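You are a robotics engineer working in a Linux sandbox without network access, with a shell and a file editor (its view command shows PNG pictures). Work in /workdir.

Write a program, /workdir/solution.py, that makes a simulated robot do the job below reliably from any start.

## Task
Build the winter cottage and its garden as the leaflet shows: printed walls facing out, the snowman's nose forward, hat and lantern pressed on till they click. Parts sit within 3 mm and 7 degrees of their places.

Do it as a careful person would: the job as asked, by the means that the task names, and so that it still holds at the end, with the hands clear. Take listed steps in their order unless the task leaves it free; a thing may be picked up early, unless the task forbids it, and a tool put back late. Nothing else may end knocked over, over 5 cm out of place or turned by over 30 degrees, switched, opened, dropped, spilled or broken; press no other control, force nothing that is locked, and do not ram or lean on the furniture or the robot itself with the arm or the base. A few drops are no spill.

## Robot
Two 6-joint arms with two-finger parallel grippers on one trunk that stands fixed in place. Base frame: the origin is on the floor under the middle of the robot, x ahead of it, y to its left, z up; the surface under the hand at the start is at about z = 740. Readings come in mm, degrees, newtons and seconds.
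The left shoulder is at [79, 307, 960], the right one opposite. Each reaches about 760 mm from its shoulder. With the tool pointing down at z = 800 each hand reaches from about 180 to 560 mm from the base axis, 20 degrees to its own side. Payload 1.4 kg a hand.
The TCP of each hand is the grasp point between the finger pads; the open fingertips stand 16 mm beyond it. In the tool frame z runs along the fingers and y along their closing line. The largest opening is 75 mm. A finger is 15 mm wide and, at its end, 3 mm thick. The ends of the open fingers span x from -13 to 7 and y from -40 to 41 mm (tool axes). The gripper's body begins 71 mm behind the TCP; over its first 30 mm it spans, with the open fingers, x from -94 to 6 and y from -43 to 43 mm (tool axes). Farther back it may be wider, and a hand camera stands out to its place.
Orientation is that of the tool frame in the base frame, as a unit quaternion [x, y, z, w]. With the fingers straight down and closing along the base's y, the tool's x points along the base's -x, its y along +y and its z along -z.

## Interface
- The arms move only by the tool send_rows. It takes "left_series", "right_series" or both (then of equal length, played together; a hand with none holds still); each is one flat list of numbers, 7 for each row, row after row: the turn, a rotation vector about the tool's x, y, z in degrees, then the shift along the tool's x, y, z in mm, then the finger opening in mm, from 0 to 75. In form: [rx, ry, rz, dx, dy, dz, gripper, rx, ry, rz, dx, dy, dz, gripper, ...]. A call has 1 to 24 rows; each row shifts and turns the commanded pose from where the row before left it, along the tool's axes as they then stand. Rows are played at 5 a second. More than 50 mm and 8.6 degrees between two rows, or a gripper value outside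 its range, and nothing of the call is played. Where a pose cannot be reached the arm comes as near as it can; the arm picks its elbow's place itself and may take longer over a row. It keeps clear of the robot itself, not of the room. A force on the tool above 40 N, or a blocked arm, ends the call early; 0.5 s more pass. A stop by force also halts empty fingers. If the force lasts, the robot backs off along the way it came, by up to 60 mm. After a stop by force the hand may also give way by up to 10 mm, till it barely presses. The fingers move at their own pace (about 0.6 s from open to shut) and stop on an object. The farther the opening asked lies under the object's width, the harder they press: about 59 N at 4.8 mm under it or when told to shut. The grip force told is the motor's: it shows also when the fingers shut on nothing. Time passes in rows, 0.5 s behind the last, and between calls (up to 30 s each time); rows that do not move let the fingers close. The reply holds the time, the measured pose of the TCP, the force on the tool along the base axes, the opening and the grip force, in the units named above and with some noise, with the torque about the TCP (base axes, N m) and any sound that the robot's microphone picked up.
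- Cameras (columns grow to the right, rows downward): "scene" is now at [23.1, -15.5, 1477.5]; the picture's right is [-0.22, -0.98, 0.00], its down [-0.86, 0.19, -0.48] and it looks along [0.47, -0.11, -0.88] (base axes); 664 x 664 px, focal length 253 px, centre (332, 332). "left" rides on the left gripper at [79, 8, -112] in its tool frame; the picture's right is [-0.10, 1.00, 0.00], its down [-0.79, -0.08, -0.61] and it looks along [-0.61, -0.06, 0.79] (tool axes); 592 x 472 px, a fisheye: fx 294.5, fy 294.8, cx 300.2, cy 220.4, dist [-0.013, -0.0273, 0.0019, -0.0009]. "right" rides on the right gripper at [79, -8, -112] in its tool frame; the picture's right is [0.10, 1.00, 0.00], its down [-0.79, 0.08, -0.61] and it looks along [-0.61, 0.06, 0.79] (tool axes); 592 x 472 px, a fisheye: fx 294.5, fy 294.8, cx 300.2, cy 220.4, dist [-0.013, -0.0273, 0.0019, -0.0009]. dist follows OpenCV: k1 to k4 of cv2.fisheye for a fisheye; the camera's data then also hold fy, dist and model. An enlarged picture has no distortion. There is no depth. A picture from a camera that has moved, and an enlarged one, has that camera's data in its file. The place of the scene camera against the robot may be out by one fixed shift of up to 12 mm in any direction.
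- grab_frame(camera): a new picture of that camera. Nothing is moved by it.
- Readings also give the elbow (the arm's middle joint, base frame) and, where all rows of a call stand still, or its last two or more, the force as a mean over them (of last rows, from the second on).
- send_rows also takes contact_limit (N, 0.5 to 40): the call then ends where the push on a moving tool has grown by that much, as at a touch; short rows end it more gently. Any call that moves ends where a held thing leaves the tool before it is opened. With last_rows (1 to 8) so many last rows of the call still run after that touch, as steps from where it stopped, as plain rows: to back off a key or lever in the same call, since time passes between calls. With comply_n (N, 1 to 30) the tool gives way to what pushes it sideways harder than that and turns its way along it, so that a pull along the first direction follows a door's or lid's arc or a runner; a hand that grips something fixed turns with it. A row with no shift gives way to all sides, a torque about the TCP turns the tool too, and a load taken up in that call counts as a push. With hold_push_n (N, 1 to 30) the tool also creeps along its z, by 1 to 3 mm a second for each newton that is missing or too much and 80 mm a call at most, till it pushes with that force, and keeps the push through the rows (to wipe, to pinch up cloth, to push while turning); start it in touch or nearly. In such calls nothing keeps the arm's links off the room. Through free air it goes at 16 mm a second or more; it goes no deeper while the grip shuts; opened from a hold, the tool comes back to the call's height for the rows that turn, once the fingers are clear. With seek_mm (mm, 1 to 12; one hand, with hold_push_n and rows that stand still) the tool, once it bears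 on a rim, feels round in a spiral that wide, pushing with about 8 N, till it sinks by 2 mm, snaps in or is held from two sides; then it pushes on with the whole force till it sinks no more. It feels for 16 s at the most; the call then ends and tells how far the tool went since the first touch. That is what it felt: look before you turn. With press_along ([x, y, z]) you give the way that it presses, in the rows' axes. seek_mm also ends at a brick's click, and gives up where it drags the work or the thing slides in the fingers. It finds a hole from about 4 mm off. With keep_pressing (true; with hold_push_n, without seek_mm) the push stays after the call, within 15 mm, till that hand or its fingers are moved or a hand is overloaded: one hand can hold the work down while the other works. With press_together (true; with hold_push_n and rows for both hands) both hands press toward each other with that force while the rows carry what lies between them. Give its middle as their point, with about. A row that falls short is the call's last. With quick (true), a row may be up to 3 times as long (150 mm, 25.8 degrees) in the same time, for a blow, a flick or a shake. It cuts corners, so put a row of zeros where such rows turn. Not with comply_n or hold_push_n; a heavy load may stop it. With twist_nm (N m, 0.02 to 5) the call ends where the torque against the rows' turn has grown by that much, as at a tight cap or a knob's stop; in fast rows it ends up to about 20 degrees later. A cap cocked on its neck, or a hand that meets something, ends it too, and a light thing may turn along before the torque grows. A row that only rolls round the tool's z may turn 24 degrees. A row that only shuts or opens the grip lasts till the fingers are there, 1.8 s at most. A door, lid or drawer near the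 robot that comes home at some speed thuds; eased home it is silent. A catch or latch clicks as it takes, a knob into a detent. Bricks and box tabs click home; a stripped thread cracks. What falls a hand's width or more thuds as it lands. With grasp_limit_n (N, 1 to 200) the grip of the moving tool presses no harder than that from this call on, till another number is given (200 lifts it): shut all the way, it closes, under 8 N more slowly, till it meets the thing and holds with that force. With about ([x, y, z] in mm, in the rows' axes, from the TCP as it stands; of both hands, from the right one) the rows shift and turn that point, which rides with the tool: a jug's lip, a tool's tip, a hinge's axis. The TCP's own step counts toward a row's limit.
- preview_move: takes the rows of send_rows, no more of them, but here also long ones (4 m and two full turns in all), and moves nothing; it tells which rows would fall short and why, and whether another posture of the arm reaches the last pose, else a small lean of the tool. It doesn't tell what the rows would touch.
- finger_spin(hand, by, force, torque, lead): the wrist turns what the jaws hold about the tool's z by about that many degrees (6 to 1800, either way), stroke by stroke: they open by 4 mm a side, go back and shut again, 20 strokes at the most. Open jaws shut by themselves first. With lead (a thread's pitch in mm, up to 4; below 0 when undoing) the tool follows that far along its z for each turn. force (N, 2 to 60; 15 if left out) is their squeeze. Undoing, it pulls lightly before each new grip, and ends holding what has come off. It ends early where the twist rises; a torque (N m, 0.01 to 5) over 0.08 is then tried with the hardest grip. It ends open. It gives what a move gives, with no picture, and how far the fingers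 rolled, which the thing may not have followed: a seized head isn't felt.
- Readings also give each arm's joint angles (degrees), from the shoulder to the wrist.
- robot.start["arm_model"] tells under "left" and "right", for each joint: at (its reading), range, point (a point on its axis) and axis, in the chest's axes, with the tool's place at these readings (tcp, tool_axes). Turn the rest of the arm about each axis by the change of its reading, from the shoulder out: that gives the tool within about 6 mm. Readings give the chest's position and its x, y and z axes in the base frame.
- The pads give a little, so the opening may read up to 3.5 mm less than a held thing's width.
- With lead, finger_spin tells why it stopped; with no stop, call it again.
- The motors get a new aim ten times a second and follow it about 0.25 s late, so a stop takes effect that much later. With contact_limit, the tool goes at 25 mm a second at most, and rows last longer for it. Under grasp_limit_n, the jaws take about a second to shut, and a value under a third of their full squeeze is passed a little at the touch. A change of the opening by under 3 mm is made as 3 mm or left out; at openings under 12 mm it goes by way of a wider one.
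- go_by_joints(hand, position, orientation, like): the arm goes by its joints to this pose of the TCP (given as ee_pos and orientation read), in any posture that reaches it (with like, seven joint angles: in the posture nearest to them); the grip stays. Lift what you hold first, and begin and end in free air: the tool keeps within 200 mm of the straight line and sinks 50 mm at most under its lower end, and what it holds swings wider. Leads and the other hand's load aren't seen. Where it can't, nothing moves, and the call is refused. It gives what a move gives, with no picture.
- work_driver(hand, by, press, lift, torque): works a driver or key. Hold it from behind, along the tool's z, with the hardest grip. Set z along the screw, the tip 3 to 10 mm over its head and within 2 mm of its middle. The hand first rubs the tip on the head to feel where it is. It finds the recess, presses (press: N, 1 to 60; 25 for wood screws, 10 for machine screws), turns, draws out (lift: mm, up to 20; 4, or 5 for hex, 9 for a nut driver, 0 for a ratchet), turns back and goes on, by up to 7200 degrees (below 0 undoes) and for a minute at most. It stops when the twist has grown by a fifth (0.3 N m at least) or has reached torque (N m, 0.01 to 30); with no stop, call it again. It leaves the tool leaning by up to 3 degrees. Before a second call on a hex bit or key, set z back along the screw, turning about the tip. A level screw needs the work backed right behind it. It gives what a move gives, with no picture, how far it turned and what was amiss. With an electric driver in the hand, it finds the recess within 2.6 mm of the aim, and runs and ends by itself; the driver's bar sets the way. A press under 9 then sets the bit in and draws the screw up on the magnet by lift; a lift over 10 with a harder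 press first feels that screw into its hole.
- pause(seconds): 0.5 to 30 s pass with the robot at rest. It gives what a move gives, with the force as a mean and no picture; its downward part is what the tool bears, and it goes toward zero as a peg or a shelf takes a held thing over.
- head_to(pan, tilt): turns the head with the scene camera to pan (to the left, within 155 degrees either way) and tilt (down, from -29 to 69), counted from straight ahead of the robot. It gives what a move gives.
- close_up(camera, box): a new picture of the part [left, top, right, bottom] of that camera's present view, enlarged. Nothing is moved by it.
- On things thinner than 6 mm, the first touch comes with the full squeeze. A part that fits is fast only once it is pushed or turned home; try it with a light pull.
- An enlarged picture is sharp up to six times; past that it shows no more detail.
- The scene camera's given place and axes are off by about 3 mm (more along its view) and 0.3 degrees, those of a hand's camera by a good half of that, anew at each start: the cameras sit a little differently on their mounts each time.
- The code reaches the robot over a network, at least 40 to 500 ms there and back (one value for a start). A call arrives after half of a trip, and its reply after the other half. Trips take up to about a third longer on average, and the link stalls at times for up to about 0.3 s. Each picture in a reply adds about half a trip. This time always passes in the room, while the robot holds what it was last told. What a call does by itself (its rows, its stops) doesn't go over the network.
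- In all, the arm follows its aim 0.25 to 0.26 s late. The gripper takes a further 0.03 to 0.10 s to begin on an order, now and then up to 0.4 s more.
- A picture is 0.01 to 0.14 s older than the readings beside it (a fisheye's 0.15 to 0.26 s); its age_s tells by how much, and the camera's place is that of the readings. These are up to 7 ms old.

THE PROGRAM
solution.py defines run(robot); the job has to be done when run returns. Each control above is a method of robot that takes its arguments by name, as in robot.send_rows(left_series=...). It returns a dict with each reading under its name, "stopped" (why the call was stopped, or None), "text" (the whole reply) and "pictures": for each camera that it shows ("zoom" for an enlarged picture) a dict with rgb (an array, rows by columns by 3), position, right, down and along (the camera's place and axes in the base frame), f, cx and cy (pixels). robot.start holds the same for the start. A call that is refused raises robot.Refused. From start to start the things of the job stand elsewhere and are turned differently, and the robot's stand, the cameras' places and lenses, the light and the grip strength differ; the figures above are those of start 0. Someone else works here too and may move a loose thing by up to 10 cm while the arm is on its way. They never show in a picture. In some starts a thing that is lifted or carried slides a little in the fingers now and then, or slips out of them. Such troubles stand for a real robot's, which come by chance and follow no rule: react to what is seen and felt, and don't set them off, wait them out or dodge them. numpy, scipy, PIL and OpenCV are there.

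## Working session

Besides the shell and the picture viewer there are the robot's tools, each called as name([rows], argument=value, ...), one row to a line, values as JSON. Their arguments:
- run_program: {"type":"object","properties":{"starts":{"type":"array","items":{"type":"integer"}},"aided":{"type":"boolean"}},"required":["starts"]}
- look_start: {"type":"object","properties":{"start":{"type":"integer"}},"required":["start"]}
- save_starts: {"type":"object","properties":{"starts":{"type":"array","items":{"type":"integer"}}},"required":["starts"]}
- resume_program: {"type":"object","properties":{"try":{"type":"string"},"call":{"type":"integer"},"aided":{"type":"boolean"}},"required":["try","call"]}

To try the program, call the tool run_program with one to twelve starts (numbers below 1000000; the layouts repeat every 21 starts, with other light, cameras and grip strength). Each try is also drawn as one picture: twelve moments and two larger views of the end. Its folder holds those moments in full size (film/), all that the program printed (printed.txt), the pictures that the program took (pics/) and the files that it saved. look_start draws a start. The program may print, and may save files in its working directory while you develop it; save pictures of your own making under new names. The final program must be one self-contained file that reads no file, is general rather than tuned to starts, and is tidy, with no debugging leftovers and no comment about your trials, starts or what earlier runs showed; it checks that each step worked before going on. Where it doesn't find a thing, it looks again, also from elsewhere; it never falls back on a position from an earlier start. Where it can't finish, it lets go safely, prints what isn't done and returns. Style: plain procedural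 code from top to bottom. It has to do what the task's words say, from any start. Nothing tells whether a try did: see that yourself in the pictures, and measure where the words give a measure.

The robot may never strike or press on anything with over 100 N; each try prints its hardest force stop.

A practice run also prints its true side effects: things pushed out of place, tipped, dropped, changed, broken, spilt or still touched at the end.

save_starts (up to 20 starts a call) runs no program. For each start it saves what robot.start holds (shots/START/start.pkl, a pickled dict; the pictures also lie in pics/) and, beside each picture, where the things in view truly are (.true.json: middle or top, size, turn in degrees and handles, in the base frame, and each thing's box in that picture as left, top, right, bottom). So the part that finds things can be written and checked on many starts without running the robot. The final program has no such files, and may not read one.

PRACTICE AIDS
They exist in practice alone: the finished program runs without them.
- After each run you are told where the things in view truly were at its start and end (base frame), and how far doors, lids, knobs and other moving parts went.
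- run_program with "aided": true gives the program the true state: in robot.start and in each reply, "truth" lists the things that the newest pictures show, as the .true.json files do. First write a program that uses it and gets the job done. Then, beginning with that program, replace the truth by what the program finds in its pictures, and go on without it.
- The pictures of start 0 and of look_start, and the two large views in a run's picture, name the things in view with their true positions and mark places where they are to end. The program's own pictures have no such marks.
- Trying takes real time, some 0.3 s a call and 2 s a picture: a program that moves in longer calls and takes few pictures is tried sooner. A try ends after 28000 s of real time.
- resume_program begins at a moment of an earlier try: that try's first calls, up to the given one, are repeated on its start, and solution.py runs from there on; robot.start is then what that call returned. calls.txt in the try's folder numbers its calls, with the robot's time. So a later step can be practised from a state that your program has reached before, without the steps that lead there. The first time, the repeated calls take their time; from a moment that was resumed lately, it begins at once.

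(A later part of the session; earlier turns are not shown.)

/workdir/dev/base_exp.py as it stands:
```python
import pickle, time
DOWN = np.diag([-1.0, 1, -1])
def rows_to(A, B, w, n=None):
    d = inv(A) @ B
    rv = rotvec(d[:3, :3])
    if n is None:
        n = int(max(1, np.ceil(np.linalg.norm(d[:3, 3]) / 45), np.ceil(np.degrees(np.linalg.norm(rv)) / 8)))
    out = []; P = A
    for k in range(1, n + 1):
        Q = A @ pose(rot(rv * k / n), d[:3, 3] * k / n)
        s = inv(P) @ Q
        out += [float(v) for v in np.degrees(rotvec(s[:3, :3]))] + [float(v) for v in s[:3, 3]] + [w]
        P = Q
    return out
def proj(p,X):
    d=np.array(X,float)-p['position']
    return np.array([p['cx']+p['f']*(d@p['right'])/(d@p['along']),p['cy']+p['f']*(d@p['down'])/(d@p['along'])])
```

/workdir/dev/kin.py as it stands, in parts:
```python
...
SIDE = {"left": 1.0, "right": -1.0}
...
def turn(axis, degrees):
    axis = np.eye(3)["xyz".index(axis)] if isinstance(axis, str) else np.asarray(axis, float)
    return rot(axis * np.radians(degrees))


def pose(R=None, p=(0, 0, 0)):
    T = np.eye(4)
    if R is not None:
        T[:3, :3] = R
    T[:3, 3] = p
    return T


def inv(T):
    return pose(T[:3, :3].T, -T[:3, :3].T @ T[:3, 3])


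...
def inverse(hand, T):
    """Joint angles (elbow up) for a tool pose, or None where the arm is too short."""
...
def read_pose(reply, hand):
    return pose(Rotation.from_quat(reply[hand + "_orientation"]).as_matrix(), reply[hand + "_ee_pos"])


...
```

run_program(starts=[1,2,3,5,6,7,12,13], aided=true)

```text
start 1: the program ran to its end; ended at 8 s after 9 calls; force stops 0; side effects: none; picture: runs/004_start1/film.png
truly, at the start (base frame, mm): snowy garden base middle [503.0, -128.0, 749.0], turned -87.0 degrees; door gable middle [568.0, 189.0, 800.0], turned -89.0 degrees; window gable middle [608.0, 189.0, 800.0], turned -89.0 degrees; side wall middle [488.0, 188.0, 780.0], turned -89.0 degrees; side wall middle [528.0, 188.0, 780.0], turned -89.0 degrees; picket fence middle [489.0, 84.0, 767.0], turned -89.0 degrees; picket fence middle [529.0, 84.0, 767.0], turned -89.0 degrees; picket fence middle [569.0, 85.0, 767.0], turned -89.0 degrees; picket fence middle [609.0, 85.0, 767.0], turned -89.0 degrees; cottage roof middle [381.0, 185.0, 778.0], turned 125.0 degrees; battery tea light middle [346.0, 5.0, 758.0], turned -36.0 degrees; green paper tree middle [655.0, -512.0, 788.0], turned -41.0 degrees; teal paper tree middle [663.0, -372.0, 779.0], turned 60.0 degrees; gold paper tree middle [444.0, -515.0, 770.0], turned 63.0 degrees; snowman body middle [655.0, -264.0, 772.0], turned 173.0 degrees; snowman head middle [367.0, -106.0, 749.0], turned -27.0 degrees
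truly, at the end (base frame, mm): snowy garden base middle [503.0, -128.0, 749.0], turned -87.0 degrees; door gable middle [568.0, 189.0, 800.0], turned -89.0 degrees; window gable middle [608.0, 189.0, 800.0], turned -89.0 degrees; side wall middle [488.0, 188.0, 780.0], turned -89.0 degrees; side wall middle [528.0, 188.0, 780.0], turned -89.0 degrees; picket fence middle [489.0, 84.0, 767.0], turned -89.0 degrees; picket fence middle [529.0, 84.0, 767.0], turned -89.0 degrees; picket fence middle [569.0, 85.0, 767.0], turned -89.0 degrees; picket fence middle [609.0, 85.0, 767.0], turned -89.0 degrees; cottage roof middle [381.0, 185.0, 778.0], turned 125.0 degrees; battery tea light middle [346.0, 5.0, 758.0], turned -36.0 degrees; green paper tree middle [655.0, -512.0, 788.0], turned -41.0 degrees; teal paper tree middle [663.0, -372.0, 779.0], turned 60.0 degrees; gold paper tree middle [444.0, -515.0, 770.0], turned 63.0 degrees; snowman body middle [655.0, -264.0, 772.0], turned 173.0 degrees; snowman head middle [367.0, -106.0, 749.0], turned -27.0 degrees

start 2: the program ran to its end; ended at 6 s after 9 calls; force stops 0; side effects: none; picture: runs/004_start2/film.png
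truly, at the start (base frame, mm): snowy garden base middle [436.0, -49.0, 749.0], turned -95.0 degrees; door gable middle [456.0, 260.0, 800.0], turned -87.0 degrees; window gable middle [495.0, 262.0, 800.0], turned -87.0 degrees; side wall middle [376.0, 255.0, 780.0], turned -87.0 degrees; side wall middle [416.0, 258.0, 780.0], turned -87.0 degrees; picket fence middle [382.0, 151.0, 767.0], turned -87.0 degrees; picket fence middle [422.0, 154.0, 767.0], turned -87.0 degrees; picket fence middle [462.0, 156.0, 767.0], turned -87.0 degrees; picket fence middle [502.0, 159.0, 767.0], turned -87.0 degrees; cottage roof middle [259.0, 193.0, 778.0], turned -86.0 degrees; battery tea light middle [248.0, 28.0, 758.0], turned -26.0 degrees; green paper tree middle [291.0, -320.0, 788.0], turned -99.0 degrees; teal paper tree middle [304.0, -235.0, 779.0], turned -44.0 degrees; snowman body middle [309.0, -401.0, 772.0], turned -17.0 degrees; snowman head middle [280.0, -138.0, 749.0], turned 177.0 degrees; lamp post middle [508.0, -304.0, 780.0], turned -142.0 degrees
truly, at the end (base frame, mm): snowy garden base middle [436.0, -49.0, 749.0], turned -95.0 degrees; door gable middle [456.0, 260.0, 800.0], turned -87.0 degrees; window gable middle [495.0, 262.0, 800.0], turned -87.0 degrees; side wall middle [376.0, 255.0, 780.0], turned -87.0 degrees; side wall middle [416.0, 258.0, 780.0], turned -87.0 degrees; picket fence middle [382.0, 151.0, 767.0], turned -87.0 degrees; picket fence middle [422.0, 154.0, 767.0], turned -87.0 degrees; picket fence middle [462.0, 156.0, 767.0], turned -87.0 degrees; picket fence middle [502.0, 159.0, 767.0], turned -87.0 degrees; cottage roof middle [259.0, 193.0, 778.0], turned -86.0 degrees; battery tea light middle [248.0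, 28.0, 758.0], turned -26.0 degrees; green paper tree middle [291.0, -320.0, 788.0], turned -99.0 degrees; teal paper tree middle [304.0, -235.0, 779.0], turned -44.0 degrees; gold paper tree middle [655.0, -399.0, 770.0], turned -4.0 degrees; snowman body middle [309.0, -401.0, 772.0], turned -17.0 degrees; snowman head middle [280.0, -138.0, 749.0], turned 177.0 degrees

start 3: the program ran to its end; ended at 9 s after 9 calls; force stops 0; side effects: none; picture: runs/004_start3/film.png
truly, at the start (base frame, mm): snowy garden base middle [396.0, -67.0, 749.0], turned -97.0 degrees; door gable middle [463.0, 265.0, 800.0], turned -85.0 degrees; window gable middle [502.0, 268.0, 800.0], turned -85.0 degrees; side wall middle [383.0, 258.0, 780.0], turned -85.0 degrees; side wall middle [423.0, 261.0, 780.0], turned -85.0 degrees; picket fence middle [392.0, 154.0, 767.0], turned -85.0 degrees; picket fence middle [432.0, 158.0, 767.0], turned -85.0 degrees; picket fence middle [472.0, 161.0, 767.0], turned -85.0 degrees; picket fence middle [512.0, 165.0, 767.0], turned -85.0 degrees; cottage roof middle [251.0, 168.0, 778.0], turned -99.0 degrees; battery tea light middle [223.0, -159.0, 758.0], turned -81.0 degrees; green paper tree middle [654.0, -246.0, 788.0], turned -159.0 degrees; teal paper tree middle [597.0, -476.0, 779.0], turned 110.0 degrees; gold paper tree middle [388.0, -434.0, 770.0], turned 168.0 degrees; snowman body middle [582.0, -237.0, 772.0], turned 9.0 degrees; snowman head middle [238.0, 1.0, 749.0], turned -95.0 degrees
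truly, at the end (base frame, mm): snowy garden base middle [396.0, -67.0, 749.0], turned -97.0 degrees; door gable middle [463.0, 265.0, 800.0], turned -85.0 degrees; window gable middle [502.0, 268.0, 800.0], turned -85.0 degrees; side wall middle [383.0, 258.0, 780.0], turned -85.0 degrees; side wall middle [423.0, 261.0, 780.0], turned -85.0 degrees; picket fence middle [392.0, 154.0, 767.0], turned -85.0 degrees; picket fence middle [432.0, 158.0, 767.0], turned -85.0 degrees; picket fence middle [472.0, 161.0, 767.0], turned -85.0 degrees; picket fence middle [512.0, 165.0, 767.0], turned -85.0 degrees; cottage roof middle [251.0, 168.0, 778.0], turned -99.0 degrees; battery tea light middle [223.0, -159.0, 758.0], turned -81.0 degrees; green paper tree middle [654.0, -246.0, 788.0], turned -159.0 degrees; teal paper tree middle [597.0, -476.0, 779.0], turned 110.0 degrees; gold paper tree middle [388.0, -434.0, 770.0], turned 168.0 degrees; snowman body middle [582.0, -237.0, 772.0], turned 9.0 degrees; snowman head middle [238.0, 1.0, 749.0], turned -95.0 degrees

start 5: the program ran to its end; ended at 6 s after 9 calls; force stops 0; side effects: none; picture: runs/004_start5/film.png
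truly, at the start (base frame, mm): snowy garden base middle [442.0, -62.0, 749.0], turned -92.0 degrees; door gable middle [530.0, 253.0, 800.0], turned -100.0 degrees; window gable middle [570.0, 246.0, 800.0], turned -100.0 degrees; side wall middle [452.0, 266.0, 780.0], turned -100.0 degrees; side wall middle [491.0, 260.0, 780.0], turned -100.0 degrees; picket fence middle [434.0, 164.0, 767.0], turned -100.0 degrees; picket fence middle [473.0, 157.0, 767.0], turned -100.0 degrees; picket fence middle [513.0, 150.0, 767.0], turned -100.0 degrees; picket fence middle [552.0, 144.0, 767.0], turned -100.0 degrees; cottage roof middle [332.0, 156.0, 778.0], turned -78.0 degrees; battery tea light middle [363.0, 258.0, 758.0], turned -21.0 degrees; green paper tree middle [553.0, -461.0, 788.0], turned 92.0 degrees; teal paper tree middle [550.0, -315.0, 784.0], turned -90.0 degrees; gold paper tree middle [624.0, -358.0, 770.0], turned -139.0 degrees; snowman body middle [360.0, -351.0, 755.0], turned -154.0 degrees; snowman head middle [300.0, 32.0, 749.0], turned -21.0 degrees
truly, at the end (base frame, mm): snowy garden base middle [442.0, -62.0, 749.0], turned -92.0 degrees; door gable middle [530.0, 253.0, 800.0], turned -100.0 degrees; window gable middle [570.0, 246.0, 800.0], turned -100.0 degrees; side wall middle [452.0, 266.0, 780.0], turned -100.0 degrees; side wall middle [491.0, 260.0, 780.0], turned -100.0 degrees; picket fence middle [434.0, 164.0, 767.0], turned -100.0 degrees; picket fence middle [473.0, 157.0, 767.0], turned -100.0 degrees; picket fence middle [513.0, 150.0, 767.0], turned -100.0 degrees; picket fence middle [552.0, 144.0, 767.0], turned -100.0 degrees; cottage roof middle [332.0, 156.0, 778.0], turned -78.0 degrees; battery tea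 light middle [363.0, 258.0, 758.0], turned -21.0 degrees; green paper tree middle [553.0, -461.0, 788.0], turned 92.0 degrees; teal paper tree middle [550.0, -315.0, 784.0], turned -90.0 degrees; gold paper tree middle [624.0, -358.0, 770.0], turned -139.0 degrees; snowman body middle [360.0, -351.0, 755.0], turned -154.0 degrees; snowman head middle [300.0, 32.0, 749.0], turned -21.0 degrees

start 6: the program ran to its end; ended at 8 s after 9 calls; force stops 0; side effects: none; picture: runs/004_start6/film.png
truly, at the start (base frame, mm): snowy garden base middle [530.0, 119.0, 749.0], turned 3.0 degrees; door gable middle [579.0, 398.0, 800.0], turned -95.0 degrees; window gable middle [619.0, 395.0, 800.0], turned -95.0 degrees; side wall middle [499.0, 405.0, 780.0], turned -95.0 degrees; side wall middle [539.0, 402.0, 780.0], turned -95.0 degrees; picket fence middle [490.0, 301.0, 767.0], turned -95.0 degrees; picket fence middle [530.0, 298.0, 767.0], turned -95.0 degrees; picket fence middle [570.0, 295.0, 767.0], turned -95.0 degrees; picket fence middle [610.0, 291.0, 767.0], turned -95.0 degrees; cottage roof middle [360.0, 315.0, 778.0], turned -97.0 degrees; battery tea light middle [321.0, -50.0, 758.0], turned -132.0 degrees; green paper tree middle [627.0, -24.0, 788.0], turned 143.0 degrees; teal paper tree middle [565.0, -35.0, 779.0], turned -124.0 degrees; gold paper tree middle [393.0, -215.0, 770.0], turned 81.0 degrees; snowman body middle [337.0, 137.0, 772.0], turned 143.0 degrees; snowman head middle [408.0, -154.0, 749.0], turned -124.0 degrees
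truly, at the end (base frame, mm): snowy garden base middle [530.0, 119.0, 749.0], turned 3.0 degrees; door gable middle [579.0, 398.0, 800.0], turned -95.0 degrees; window gable middle [619.0, 395.0, 800.0], turned -95.0 degrees; side wall middle [499.0, 405.0, 780.0], turned -95.0 degrees; side wall middle [539.0, 402.0, 780.0], turned -95.0 degrees; picket fence middle [490.0, 301.0, 767.0], turned -95.0 degrees; picket fence middle [530.0, 298.0, 767.0], turned -95.0 degrees; picket fence middle [570.0, 295.0, 767.0], turned -95.0 degrees; picket fence middle [610.0, 291.0, 767.0], turned -95.0 degrees; cottage roof middle [360.0, 315.0, 778.0], turned -97.0 degrees; battery tea light middle [321.0, -50.0, 758.0], turned -132.0 degrees; green paper tree middle [627.0, -24.0, 788.0], turned 143.0 degrees; teal paper tree middle [565.0, -35.0, 779.0], turned -124.0 degrees; gold paper tree middle [393.0, -215.0, 770.0], turned 81.0 degrees; snowman body middle [337.0, 137.0, 772.0], turned 143.0 degrees; snowman head middle [408.0, -154.0, 749.0], turned -124.0 degrees

start 7: the program ran to its end; ended at 6 s after 9 calls; force stops 0; side effects: none; picture: runs/004_start7/film.png
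truly, at the start (base frame, mm): snowy garden base middle [368.0, -23.0, 749.0], turned -93.0 degrees; door gable middle [442.0, 301.0, 800.0], turned -98.0 degrees; window gable middle [482.0, 296.0, 800.0], turned -98.0 degrees; side wall middle [363.0, 312.0, 780.0], turned -98.0 degrees; side wall middle [403.0, 307.0, 780.0], turned -98.0 degrees; picket fence middle [349.0, 209.0, 767.0], turned -98.0 degrees; picket fence middle [388.0, 204.0, 767.0], turned -98.0 degrees; picket fence middle [428.0, 198.0, 767.0], turned -98.0 degrees; picket fence middle [467.0, 193.0, 767.0], turned -98.0 degrees; cottage roof middle [219.0, 223.0, 778.0], turned -64.0 degrees; battery tea light middle [190.0, 113.0, 758.0], turned -1.0 degrees; green paper tree middle [198.0, -282.0, 788.0], turned 138.0 degrees; teal paper tree middle [502.0, -103.0, 779.0], turned 121.0 degrees; gold paper tree middle [275.0, -295.0, 770.0], turned -4.0 degrees; snowman body middle [507.0, -432.0, 772.0], turned -106.0 degrees; snowman head middle [220.0, -223.0, 749.0], turned 74.0 degrees
truly, at the end (base frame, mm): snowy garden base middle [368.0, -23.0, 749.0], turned -93.0 degrees; door gable middle [442.0, 301.0, 800.0], turned -98.0 degrees; window gable middle [482.0, 296.0, 800.0], turned -98.0 degrees; side wall middle [363.0, 312.0, 780.0], turned -98.0 degrees; side wall middle [403.0, 307.0, 780.0], turned -98.0 degrees; picket fence middle [349.0, 209.0, 767.0], turned -98.0 degrees; picket fence middle [388.0, 204.0, 767.0], turned -98.0 degrees; picket fence middle [428.0, 198.0, 767.0], turned -98.0 degrees; picket fence middle [467.0, 193.0, 767.0], turned -98.0 degrees; cottage roof middle [219.0, 223.0, 778.0], turned -64.0 degrees; battery tea light middle [190.0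, 113.0, 758.0], turned -1.0 degrees; green paper tree middle [198.0, -282.0, 788.0], turned 138.0 degrees; teal paper tree middle [502.0, -103.0, 779.0], turned 121.0 degrees; gold paper tree middle [275.0, -295.0, 770.0], turned -4.0 degrees; snowman body middle [507.0, -432.0, 772.0], turned -106.0 degrees; snowman head middle [220.0, -223.0, 749.0], turned 74.0 degrees

start 12: the program ran to its end; ended at 6 s after 9 calls; force stops 0; side effects: none; picture: runs/004_start12/film.png
truly, at the start (base frame, mm): snowy garden base middle [475.0, -145.0, 749.0], turned -87.0 degrees; door gable middle [523.0, 171.0, 800.0], turned -89.0 degrees; window gable middle [563.0, 172.0, 800.0], turned -89.0 degrees; side wall middle [443.0, 170.0, 780.0], turned -89.0 degrees; side wall middle [483.0, 170.0, 780.0], turned -89.0 degrees; picket fence middle [445.0, 66.0, 767.0], turned -89.0 degrees; picket fence middle [485.0, 66.0, 767.0], turned -89.0 degrees; picket fence middle [525.0, 67.0, 767.0], turned -89.0 degrees; picket fence middle [565.0, 68.0, 767.0], turned -89.0 degrees; cottage roof middle [327.0, 119.0, 778.0], turned -118.0 degrees; battery tea light middle [271.0, -36.0, 758.0], turned 167.0 degrees; green paper tree middle [612.0, -340.0, 788.0], turned -116.0 degrees; teal paper tree middle [365.0, -347.0, 779.0], turned 107.0 degrees; gold paper tree middle [309.0, -276.0, 770.0], turned -118.0 degrees; snowman body middle [713.0, -483.0, 772.0], turned -114.0 degrees; snowman head middle [612.0, -200.0, 749.0], turned 154.0 degrees
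truly, at the end (base frame, mm): snowy garden base middle [475.0, -145.0, 749.0], turned -87.0 degrees; door gable middle [523.0, 171.0, 800.0], turned -89.0 degrees; window gable middle [563.0, 172.0, 800.0], turned -89.0 degrees; side wall middle [443.0, 170.0, 780.0], turned -89.0 degrees; side wall middle [483.0, 170.0, 780.0], turned -89.0 degrees; picket fence middle [445.0, 66.0, 767.0], turned -89.0 degrees; picket fence middle [485.0, 66.0, 767.0], turned -89.0 degrees; picket fence middle [525.0, 67.0, 767.0], turned -89.0 degrees; picket fence middle [565.0, 68.0, 767.0], turned -89.0 degrees; cottage roof middle [327.0, 119.0, 778.0], turned -118.0 degrees; battery tea light middle [271.0, -36.0, 758.0], turned 167.0 degrees; green paper tree middle [612.0, -340.0, 788.0], turned -116.0 degrees; teal paper tree middle [365.0, -347.0, 779.0], turned 107.0 degrees; gold paper tree middle [309.0, -276.0, 770.0], turned -118.0 degrees; snowman body middle [713.0, -483.0, 772.0], turned -114.0 degrees; snowman head middle [612.0, -200.0, 749.0], turned 154.0 degrees

start 13: the program ran to its end; ended at 6 s after 9 calls; force stops 0; side effects: none; picture: runs/004_start13/film.png
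truly, at the start (base frame, mm): snowy garden base middle [470.0, -60.0, 749.0], turned -90.0 degrees; door gable middle [518.0, 258.0, 800.0], turned -90.0 degrees; window gable middle [558.0, 258.0, 800.0], turned -90.0 degrees; side wall middle [438.0, 258.0, 780.0], turned -90.0 degrees; side wall middle [478.0, 258.0, 780.0], turned -90.0 degrees; picket fence middle [438.0, 154.0, 767.0], turned -90.0 degrees; picket fence middle [478.0, 154.0, 767.0], turned -90.0 degrees; picket fence middle [518.0, 154.0, 767.0], turned -90.0 degrees; picket fence middle [558.0, 154.0, 767.0], turned -90.0 degrees; cottage roof middle [301.0, 184.0, 778.0], turned -18.0 degrees; battery tea light middle [330.0, 13.0, 758.0], turned -85.0 degrees; green paper tree middle [594.0, -191.0, 788.0], turned 3.0 degrees; teal paper tree middle [693.0, -326.0, 779.0], turned 136.0 degrees; gold paper tree middle [320.0, -208.0, 770.0], turned 3.0 degrees; snowman body middle [712.0, -447.0, 772.0], turned -165.0 degrees; snowman head middle [358.0, -353.0, 749.0], turned 156.0 degrees
truly, at the end (base frame, mm): snowy garden base middle [470.0, -60.0, 749.0], turned -90.0 degrees; door gable middle [518.0, 258.0, 800.0], turned -90.0 degrees; window gable middle [558.0, 258.0, 800.0], turned -90.0 degrees; side wall middle [438.0, 258.0, 780.0], turned -90.0 degrees; side wall middle [478.0, 258.0, 780.0], turned -90.0 degrees; picket fence middle [438.0, 154.0, 767.0], turned -90.0 degrees; picket fence middle [478.0, 154.0, 767.0], turned -90.0 degrees; picket fence middle [518.0, 154.0, 767.0], turned -90.0 degrees; picket fence middle [558.0, 154.0, 767.0], turned -90.0 degrees; cottage roof middle [301.0, 184.0, 778.0], turned -18.0 degrees; battery tea light middle [330.0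, 13.0, 758.0], turned -85.0 degrees; green paper tree middle [594.0, -191.0, 788.0], turned 3.0 degrees; teal paper tree middle [693.0, -326.0, 779.0], turned 136.0 degrees; gold paper tree middle [320.0, -208.0, 770.0], turned 3.0 degrees; snowman body middle [712.0, -447.0, 772.0], turned -165.0 degrees; snowman head middle [358.0, -353.0, 749.0], turned 156.0 degrees
```

```bash
ls /workdir/runs
```

```text
002_start0
003_start0
004_start1
004_start12
004_start13
004_start2
004_start3
004_start5
004_start6
004_start7
```

```bash
cd /workdir; cat > dev/ortho.py <<'EOF'
import json,numpy as np,cv2,glob,sys
def load(fn):
    p=json.load(open(fn.replace('.png','.json')))
    p={k:(np.array(v) if isinstance(v,list) else v) for k,v in p.items()}
    p['rgb']=cv2.imread(fn)[...,::-1].copy()
    return p
def proj(p,X):
    d=np.array(X,float)-p['position']
    z=d@p['along']
    return np.stack([p['cx']+p['f']*(d@p['right'])/z,p['cy']+p.get('fy',p['f'])*(d@p['down'])/z],-1)
def ortho(pics,x0,x1,y0,y1,z,s):
    xs=np.arange(x1,x0,-1/s);ys=np.arange(y1,y0,-1/s)
    X=np.stack(list(np.meshgrid(xs,ys,indexing='ij'))+[np.full((len(xs),len(ys)),z)],-1)
    out=np.zeros(X.shape,np.uint8)
    for p in pics:
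        uv=proj(p,X).astype(np.float32)
        h,w=p['rgb'].shape[:2]
        m=(uv[...,0]>1)&(uv[...,0]<w-2)&(uv[...,1]>1)&(uv[...,1]<h-2)
        out[m]=cv2.remap(p['rgb'],uv[...,0],uv[...,1],cv2.INTER_CUBIC)[m]
    return out
EOF
python3 -c "
import sys;sys.path.insert(0,'dev')
from ortho import *
ims=[]
for s in [1,5]:
    pics=[load(f) for f in sorted(glob.glob(f'runs/004_start{s}/pics/*zoom.png'))]
    ims.append(ortho(pics,200,800,-620,400,745,1.4))
cv2.imwrite('pics/a.png',np.vstack(ims)[...,::-1])
"; ls runs/004_start1/pics
```

```text
000_left.json
000_left.png
000_right.json
000_right.png
000_scene.json
000_scene.png
003_scene.json
003_scene.png
004_zoom.json
004_zoom.png
005_zoom.json
005_zoom.png
006_zoom.json
006_zoom.png
007_zoom.json
007_zoom.png
008_zoom.json
008_zoom.png
009_zoom.json
009_zoom.png
```

View /workdir/pics/a.png

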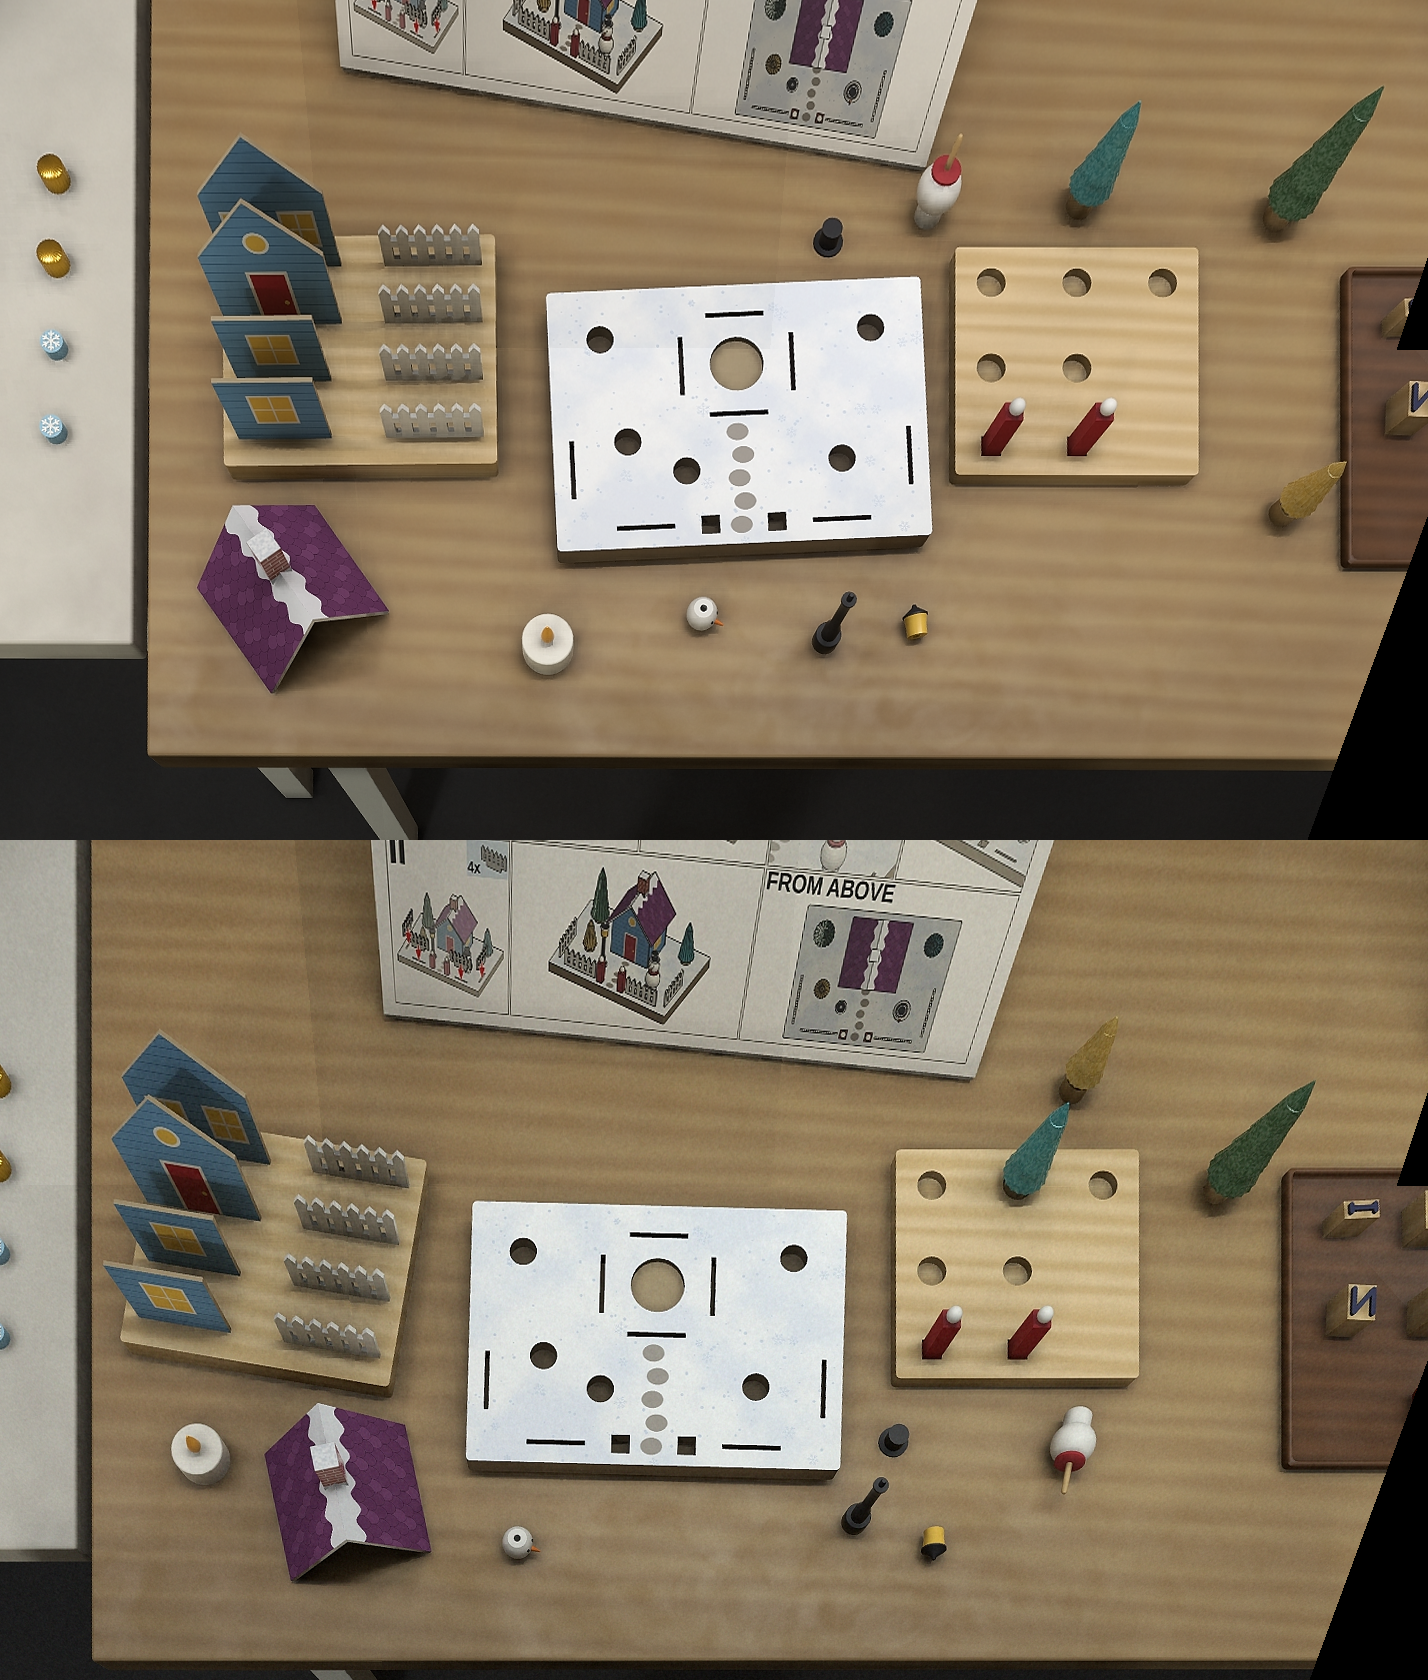

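```bash
cd /workdir; python3 -c "
import sys;sys.path.insert(0,'dev')
from ortho import *
ims=[]
for s in [2,3,6,7,12,13]:
    pics=[load(f) for f in sorted(glob.glob(f'runs/004_start{s}/pics/*zoom.png'))]
    im=ortho(pics,150,800,-600,480,745,0.75);cv2.putText(im,str(s),(5,20),0,0.7,(0,255,0),2)
    ims.append(im)
cv2.imwrite('pics/a.png',np.vstack([np.hstack(ims[i*2:i*2+2]) for i in range(3)])[...,::-1])
"
```

```text
(no output)
```

View /workdir/pics/a.png

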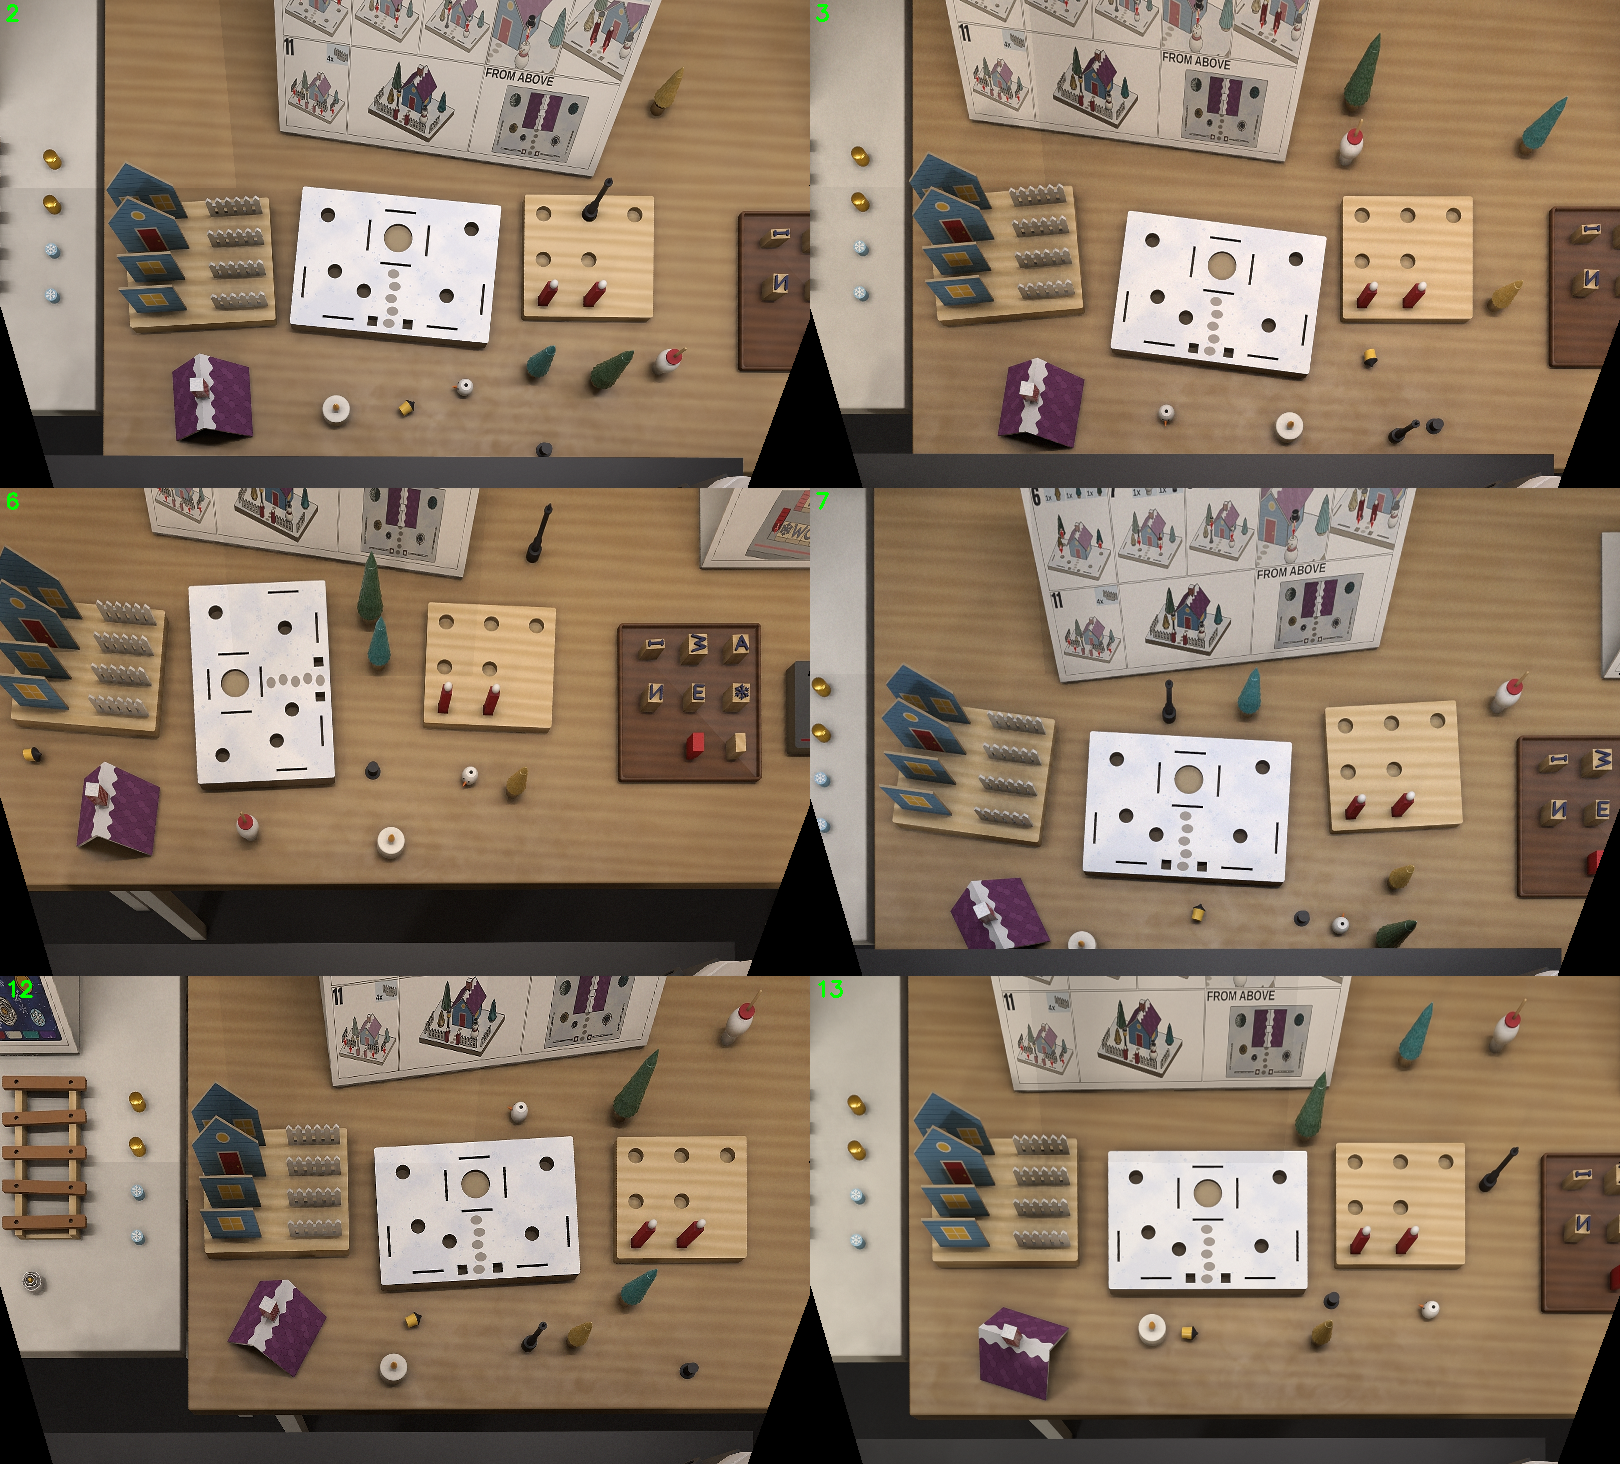

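```bash
cd /workdir; cat > /tmp/m.py <<'EOF'
import sys;sys.path.insert(0,'/workdir/dev')
from ortho import *
from scipy import ndimage as ni
np.set_printoptions(precision=2,suppress=True,linewidth=150)
res=[]
for s,(cx,cy,yaw) in {1:(503,-128,-87),12:(475,-145,-87),13:(470,-60,-90),5:(442,-62,-92)}.items():
    pics=[load(f) for f in sorted(glob.glob(f'runs/004_start{s}/pics/*zoom.png'))]
    p=pics[1]
    a=np.radians(yaw);R=np.array([[np.cos(a),-np.sin(a)],[np.sin(a),np.cos(a)]])
    cor=np.array([[-130,-90],[130,-90],[130,90],[-130,90.]])
    uv=proj(p,np.c_[cor@R.T+[cx,cy],[758]*4])
    S=5
    for it in range(3):
        dst=np.c_[(cor[:,0]+150)*S,(110-cor[:,1])*S]
        M=cv2.getPerspectiveTransform(np.float32(uv),np.float32(dst))
        im=cv2.warpPerspective(p['rgb'],M,(300*S,220*S),flags=cv2.INTER_CUBIC)
        g=im[...,2].astype(float)
        lines=[]
        for side in range(4):
            pts=[]
            for t in np.linspace(-0.9,0.9,40):
                if side%2==0:
                    c=int((t*130+150)*S);prof=g[:,c-3:c+4].mean(1);prof=prof[::-1] if side==0 else prof
                else:
                    c=int((110-t*90)*S);prof=g[c-3:c+4].mean(0);prof=prof[::-1] if side==1 else prof
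                d=ni.gaussian_filter1d(prof,2,order=1)[:27*S if it else 32*S]
                k=np.argmax(d[1:-1])+1;k=k+0.5*(d[k-1]-d[k+1])/(d[k-1]-2*d[k]+d[k+1])
                if side in(0,1):k=len(prof)-1-k
                pts.append((c,k) if side%2==0 else (k,c))
            vx,vy,x0,y0=cv2.fitLine(np.float32(pts),cv2.DIST_HUBER,0.5,0.01,0.01).ravel()
            lines.append(np.cross([x0,y0,1],[x0+vx,y0+vy,1]))
        c=np.array([np.cross(lines[i-1],lines[i]) for i in range(4)]);c=c[:,:2]/c[:,2:]
        uv=cv2.perspectiveTransform(c[None],np.linalg.inv(M))[0]
    cv2.imwrite(f'pics/base{s}.png',im[...,::-1])
    white=np.median(g[150:950,150:1350])
    m=(g<white*0.6);m[:110]=0;m[-110:]=0;m[:,:110]=0;m[:,-110:]=0
    m=ni.binary_fill_holes(m)
    lab,n=ni.label(m)
    out=[]
    for i,sl in enumerate(ni.find_objects(lab)):
        mm=lab==i+1
        if mm.sum()<1000: continue
        y,x=np.nonzero(mm)
        out.append((x.mean()/S-150,110-y.mean()/S,x.std()/S*12**.5,y.std()/S*12**.5,2*np.sqrt(mm.sum()/np.pi)/S))
    out=np.array(sorted(out,key=lambda o:(round(o[0]/10+0.23),o[1])))
    print(s,len(out))
    if s in(1,13):print(out)
EOF
python3 /tmp/m.py
```

```text
1 19
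[[-116.91  -33.9     3.27   40.55   13.01]
 [ -93.93   55.95   16.38   16.26   18.84]
 [ -77.94  -15.99   16.38   16.31   18.87]
 [ -68.08  -75.89   40.48    3.3    13.02]
 [ -37.94  -37.94   16.32   16.38   18.88]
 [ -38.49   35.01    3.26   40.23   12.93]
 [ -22.99  -75.87   12.78   12.76   14.41]
 [  -1.61  -76.91   12.44    9.73   12.7 ]
 [   1.66  -60.66   12.52    9.66   12.69]
 [  -1.59  -44.47   12.45    9.62   12.62]
 [  -0.      0.52   40.56    3.25   12.9 ]
 [   0.     34.99   32.18   32.1    37.11]
 [   0.02   69.41   40.6     3.23   12.85]
 [  22.99  -75.9    12.75   12.73   14.37]
 [  38.46   35.02    3.26   40.61   12.94]
 [  67.92  -75.9    40.46    3.26   12.97]
 [  69.97  -33.97   16.36   16.35   18.88]
 [  93.91   55.91   16.38   16.23   18.82]
 [ 116.94  -33.99    3.27   40.26   12.92]]
12 0
13 16
[[-116.88  -34.      3.04   40.3    12.45]
 [ -93.95   55.79   16.05   15.89   18.44]
 [ -77.97  -15.98   16.01   16.03   18.5 ]
 [ -68.17  -75.73   40.35    3.     12.36]
 [ -38.04  -37.91   16.09   16.06   18.56]
 [ -38.57   34.53    2.98   40.11   12.34]
 [ -23.12  -75.69   12.58   12.39   14.12]
 [  -0.42    0.45   40.13    2.93   12.23]
 [  -0.11   34.95   31.95   31.72   36.76]
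 [  -0.06   69.4    40.03    2.99   12.36]
 [  22.87  -75.73   12.51   12.41   14.05]
 [  38.33   34.89    2.94   39.74   12.22]
 [  67.79  -75.81   40.25    2.97   12.36]
 [  69.83  -33.92   16.11   16.04   18.56]
 [  93.8    55.86   16.05   15.94   18.47]
 [ 116.84  -33.97    2.98   40.27   12.35]]
5 17/tmp/m.py:27: RuntimeWarning: invalid value encountered in scalar divide
  k=np.argmax(d[1:-1])+1;k=k+0.5*(d[k-1]-d[k+1])/(d[k-1]-2*d[k]+d[k+1])
/tmp/m.py:32: RuntimeWarning: invalid value encountered in divide
  c=np.array([np.cross(lines[i-1],lines[i]) for i in range(4)]);c=c[:,:2]/c[:,2:]
```

```bash
cd /workdir/dev; grep -o '"name": "lamp post"[^}]*' ../shots/2/pics/*.true.json; cat >> base_exp.py <<'EOF'
def project(p,X):
    d=np.array(X,float)-p['position']
    x,y,z=d@p['right'],d@p['down'],d@p['along']
    if p.get('model')=='fisheye':
        r=np.hypot(x,y);t=np.arctan2(r,z);k=p['dist']
        s=t*(1+k[0]*t**2+k[1]*t**4+k[2]*t**6+k[3]*t**8)/np.maximum(r,1e-9)
    else: s=1/z
    return np.stack([p['cx']+p['f']*x*s,p['cy']+p.get('fy',p['f'])*y*s],-1)
class X:
    def __init__(s,robot):
        s.robot=robot;s.cmd={h:read_pose(robot.start,h) for h in SIDE};s.w={h:75 for h in SIDE};s.log=[];s.last=robot.start
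    def keep(s,tag,r):
        r2=dict(r);r2['pictures']={k:{a:b for a,b in v.items() if a!='rgb'} for k,v in r['pictures'].items()}
        s.log.append((tag,r2,{h:s.cmd[h].copy() for h in SIDE}))
        if 't' in r: s.last=r
        return r
    def go(s,h,B,n=None,w=None,tag='go',**k):
        if w is not None: s.w[h]=w
        rows=rows_to(s.cmd[h],B,s.w[h],n)
        s.cmd[h]=B
        for i in range(0,len(rows),7*24):
            r=s.keep(tag,s.robot.send_rows(**{h+'_series':rows[i:i+7*24]},**k))
        if r['stopped']: print(tag,'stopped',r['stopped'])
        return r
    def frame(s,cam,tag='frame'):
        return s.keep(tag,s.robot.grab_frame(camera=cam))['pictures'][cam]
    def zoom(s,cam,box,tag='zoom'):
        return s.keep(tag,s.robot.close_up(camera=cam,box=[int(v) for v in box]))['pictures']['zoom']
    def save(s): pickle.dump(s.log,open('log.pkl','wb'))
def tool_at(h,P,tilt,roll=0,daz=0,off=(0,0,0)):
    az=np.degrees(np.arctan2(P[1]-300*SIDE[h],P[0]-60))+daz
    R=turn('z',az)@turn('y',-tilt)@DOWN@turn('z',roll)
    return pose(R,np.array(P,float)-R@np.array(off,float))
EOF
cat > e3.py <<'EOF'
def run(robot):
    x=X(robot)
    h='right'
    def view(h,P,tilt,off,hw,tag,daz=0):
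        T=tool_at(h,P,tilt,0,daz,off)
        U=T.copy();U[2,3]=max(T[2,3],900)
        V=x.cmd[h].copy();V[2,3]=max(V[2,3],900)
        x.go(h,V);x.go(h,U);x.go(h,T)
        p=x.frame(h,tag)
        c=project(p,P)
        z=x.zoom(h,[max(0,c[0]-hw*1.25),max(0,c[1]-hw),c[0]+hw*1.25,c[1]+hw],tag)
        print(tag,inverse(h,T).round(0),c,z['f'],z['cx'],z['cy'],z['along'],p['along'],z['rgb'].shape)
    view(h,(357,-258,747),30,(40,0,50),45,'lantern')
    view(h,(352,-195,775),35,(30,0,70),90,'lamp')
    view(h,(367,-106,750),30,(40,0,50),45,'head')
    view(h,(346,5,755),35,(40,0,50),70,'tea')
    view(h,(655,-264,772),40,(30,0,70),80,'body')
    view(h,(633,-190,748),30,(30,0,60),45,'hat')
    view(h,(663,-372,780),40,(30,0,80),90,'teal')
    view(h,(444,-515,770),35,(30,0,70),80,'gold')
    view(h,(475,-340,775),35,(30,0,70),100,'posts')
    x.go(h,pose(turn('z',-55)@DOWN,(200,-500,1000)))
    h='left'
    view(h,(381,185,778),30,(30,0,90),150,'roof')
    view(h,(489,84,770),35,(30,0,70),110,'fence',20)
    x.save()
EOF
cat kin.py base_exp.py e3.py > ../solution.py
```

```text
../shots/2/pics/000_left.true.json:"name": "lamp post", "centre": [508.0, -304.0, 780.0], "size": [18.0, 18.0, 70.0], "yaw": -142.0, "tilt": 0, "foot_top_z": [745.0, 815.0], "box": [5, 242, 19, 268]
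../shots/2/pics/000_right.true.json:"name": "lamp post", "centre": [508.0, -304.0, 780.0], "size": [18.0, 18.0, 70.0], "yaw": -142.0, "tilt": 0, "foot_top_z": [745.0, 815.0]
../shots/2/pics/000_scene.true.json:"name": "lamp post", "centre": [508.0, -304.0, 780.0], "size": [18.0, 18.0, 70.0], "yaw": -142.0, "tilt": 0, "foot_top_z": [745.0, 815.0]
```

run_program(starts=[1], aided=true)

```text
start 1: the program ran to its end; ended at 56 s after 56 calls; force stops 0; side effects: none; picture: runs/005_start1/film.png
truly, at the start (base frame, mm): snowy garden base middle [503.0, -128.0, 749.0], turned -87.0 degrees; door gable middle [568.0, 189.0, 800.0], turned -89.0 degrees; window gable middle [608.0, 189.0, 800.0], turned -89.0 degrees; side wall middle [488.0, 188.0, 780.0], turned -89.0 degrees; side wall middle [528.0, 188.0, 780.0], turned -89.0 degrees; picket fence middle [489.0, 84.0, 767.0], turned -89.0 degrees; picket fence middle [529.0, 84.0, 767.0], turned -89.0 degrees; picket fence middle [569.0, 85.0, 767.0], turned -89.0 degrees; picket fence middle [609.0, 85.0, 767.0], turned -89.0 degrees; cottage roof middle [381.0, 185.0, 778.0], turned 125.0 degrees; battery tea light middle [346.0, 5.0, 758.0], turned -36.0 degrees; green paper tree middle [655.0, -512.0, 788.0], turned -41.0 degrees; teal paper tree middle [663.0, -372.0, 779.0], turned 60.0 degrees; gold paper tree middle [444.0, -515.0, 770.0], turned 63.0 degrees; snowman body middle [655.0, -264.0, 772.0], turned 173.0 degrees; snowman head middle [367.0, -106.0, 749.0], turned -27.0 degrees
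truly, at the end (base frame, mm): snowy garden base middle [503.0, -128.0, 749.0], turned -87.0 degrees; door gable middle [568.0, 189.0, 800.0], turned -89.0 degrees; window gable middle [608.0, 189.0, 800.0], turned -89.0 degrees; side wall middle [488.0, 188.0, 780.0], turned -89.0 degrees; side wall middle [528.0, 188.0, 780.0], turned -89.0 degrees; picket fence middle [489.0, 84.0, 767.0], turned -89.0 degrees; picket fence middle [529.0, 84.0, 767.0], turned -89.0 degrees; picket fence middle [569.0, 85.0, 767.0], turned -89.0 degrees; picket fence middle [609.0, 85.0, 767.0], turned -89.0 degrees; cottage roof middle [381.0, 185.0, 778.0], turned 125.0 degrees; battery tea light middle [346.0, 5.0, 758.0], turned -36.0 degrees; green paper tree middle [655.0, -512.0, 788.0], turned -41.0 degrees; teal paper tree middle [663.0, -372.0, 779.0], turned 60.0 degrees; gold paper tree middle [444.0, -515.0, 770.0], turned 63.0 degrees; snowman body middle [655.0, -264.0, 772.0], turned 173.0 degrees; snowman head middle [367.0, -106.0, 749.0], turned -27.0 degrees
lantern [  8.   7. 143.   0.  90.  -0.] [307.19834079  81.5181845 ] 1296.5 261.7 995.7 [ 0.9072  0.2012 -0.3695] [ 0.9072  0.2012 -0.3694] (592, 592, 3)
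lamp [ 20.  -6. 147.   5.  90.  -0.] [301.57426856  95.47314134] 568.5 291.7 613.8 [ 0.8742  0.3891 -0.2902] [ 0.8743  0.3891 -0.2901] (592, 592, 3)
head [ 32.  18. 127.   5.  90.  -0.] [307.58946193  84.61502001] 1315.1 258.8 987.5 [ 0.7557  0.5425 -0.3671] [ 0.7558  0.5425 -0.3669] (592, 592, 3)
tea [ 47.  24. 120.   2.  90.   0.] [307.69884621  83.43335132] 772.5 268.7 738.9 [ 0.6111  0.7361 -0.291 ] [ 0.6112  0.7361 -0.2909] (592, 592, 3)
body [ 3. 47. 75. 17. 90. -0.] [303.39722665  85.9984201 ] 651.2 286.3 677.4 [ 0.971   0.1333 -0.1983] [ 0.971   0.1333 -0.1981] (592, 592, 3)
hat [11. 60. 54. 36. 90. -0.] [304.52062392  84.62206529] 1316.4 274.8 987.0 [ 0.9036  0.2412 -0.354 ] [ 0.9037  0.2412 -0.3538] (592, 592, 3)
teal [-7. 47. 71. 21. 90.  0.] [306.05090202  80.86727517] 559.3 279.3 636.3 [ 0.9796 -0.0575 -0.1927] [ 0.9795 -0.0578 -0.1928] (592, 592, 3)
gold [-29.  21. 117.   7.  90.  -0.] [305.97433921  93.21261536] 666.1 279.7 658.3 [ 0.8619 -0.418  -0.2873] [ 0.8619 -0.418  -0.2872] (592, 592, 3)
posts [ -6.  16. 122.   7.  90.   0.] [299.5084554   93.16195301] 492.9 299.3 580.2 [ 0.9573 -0.0268 -0.2879] [ 0.9573 -0.0268 -0.2878] (592, 592, 3)
roof [ 20.  -0. 133.  17.  90.  -0.] [295.6317368   91.42011883] 276.4 308.6 461.2 [ 0.8475 -0.3727 -0.378 ] [ 0.8475 -0.3727 -0.3779] (592, 592, 3)
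fence [ 30.  29. 103.  15. 103.  20.] [296.34198011  94.92376164] 436.4 309.0 547.4 [ 0.9404 -0.1789 -0.2895] [ 0.9404 -0.1789 -0.2894] (592, 592, 3)
```

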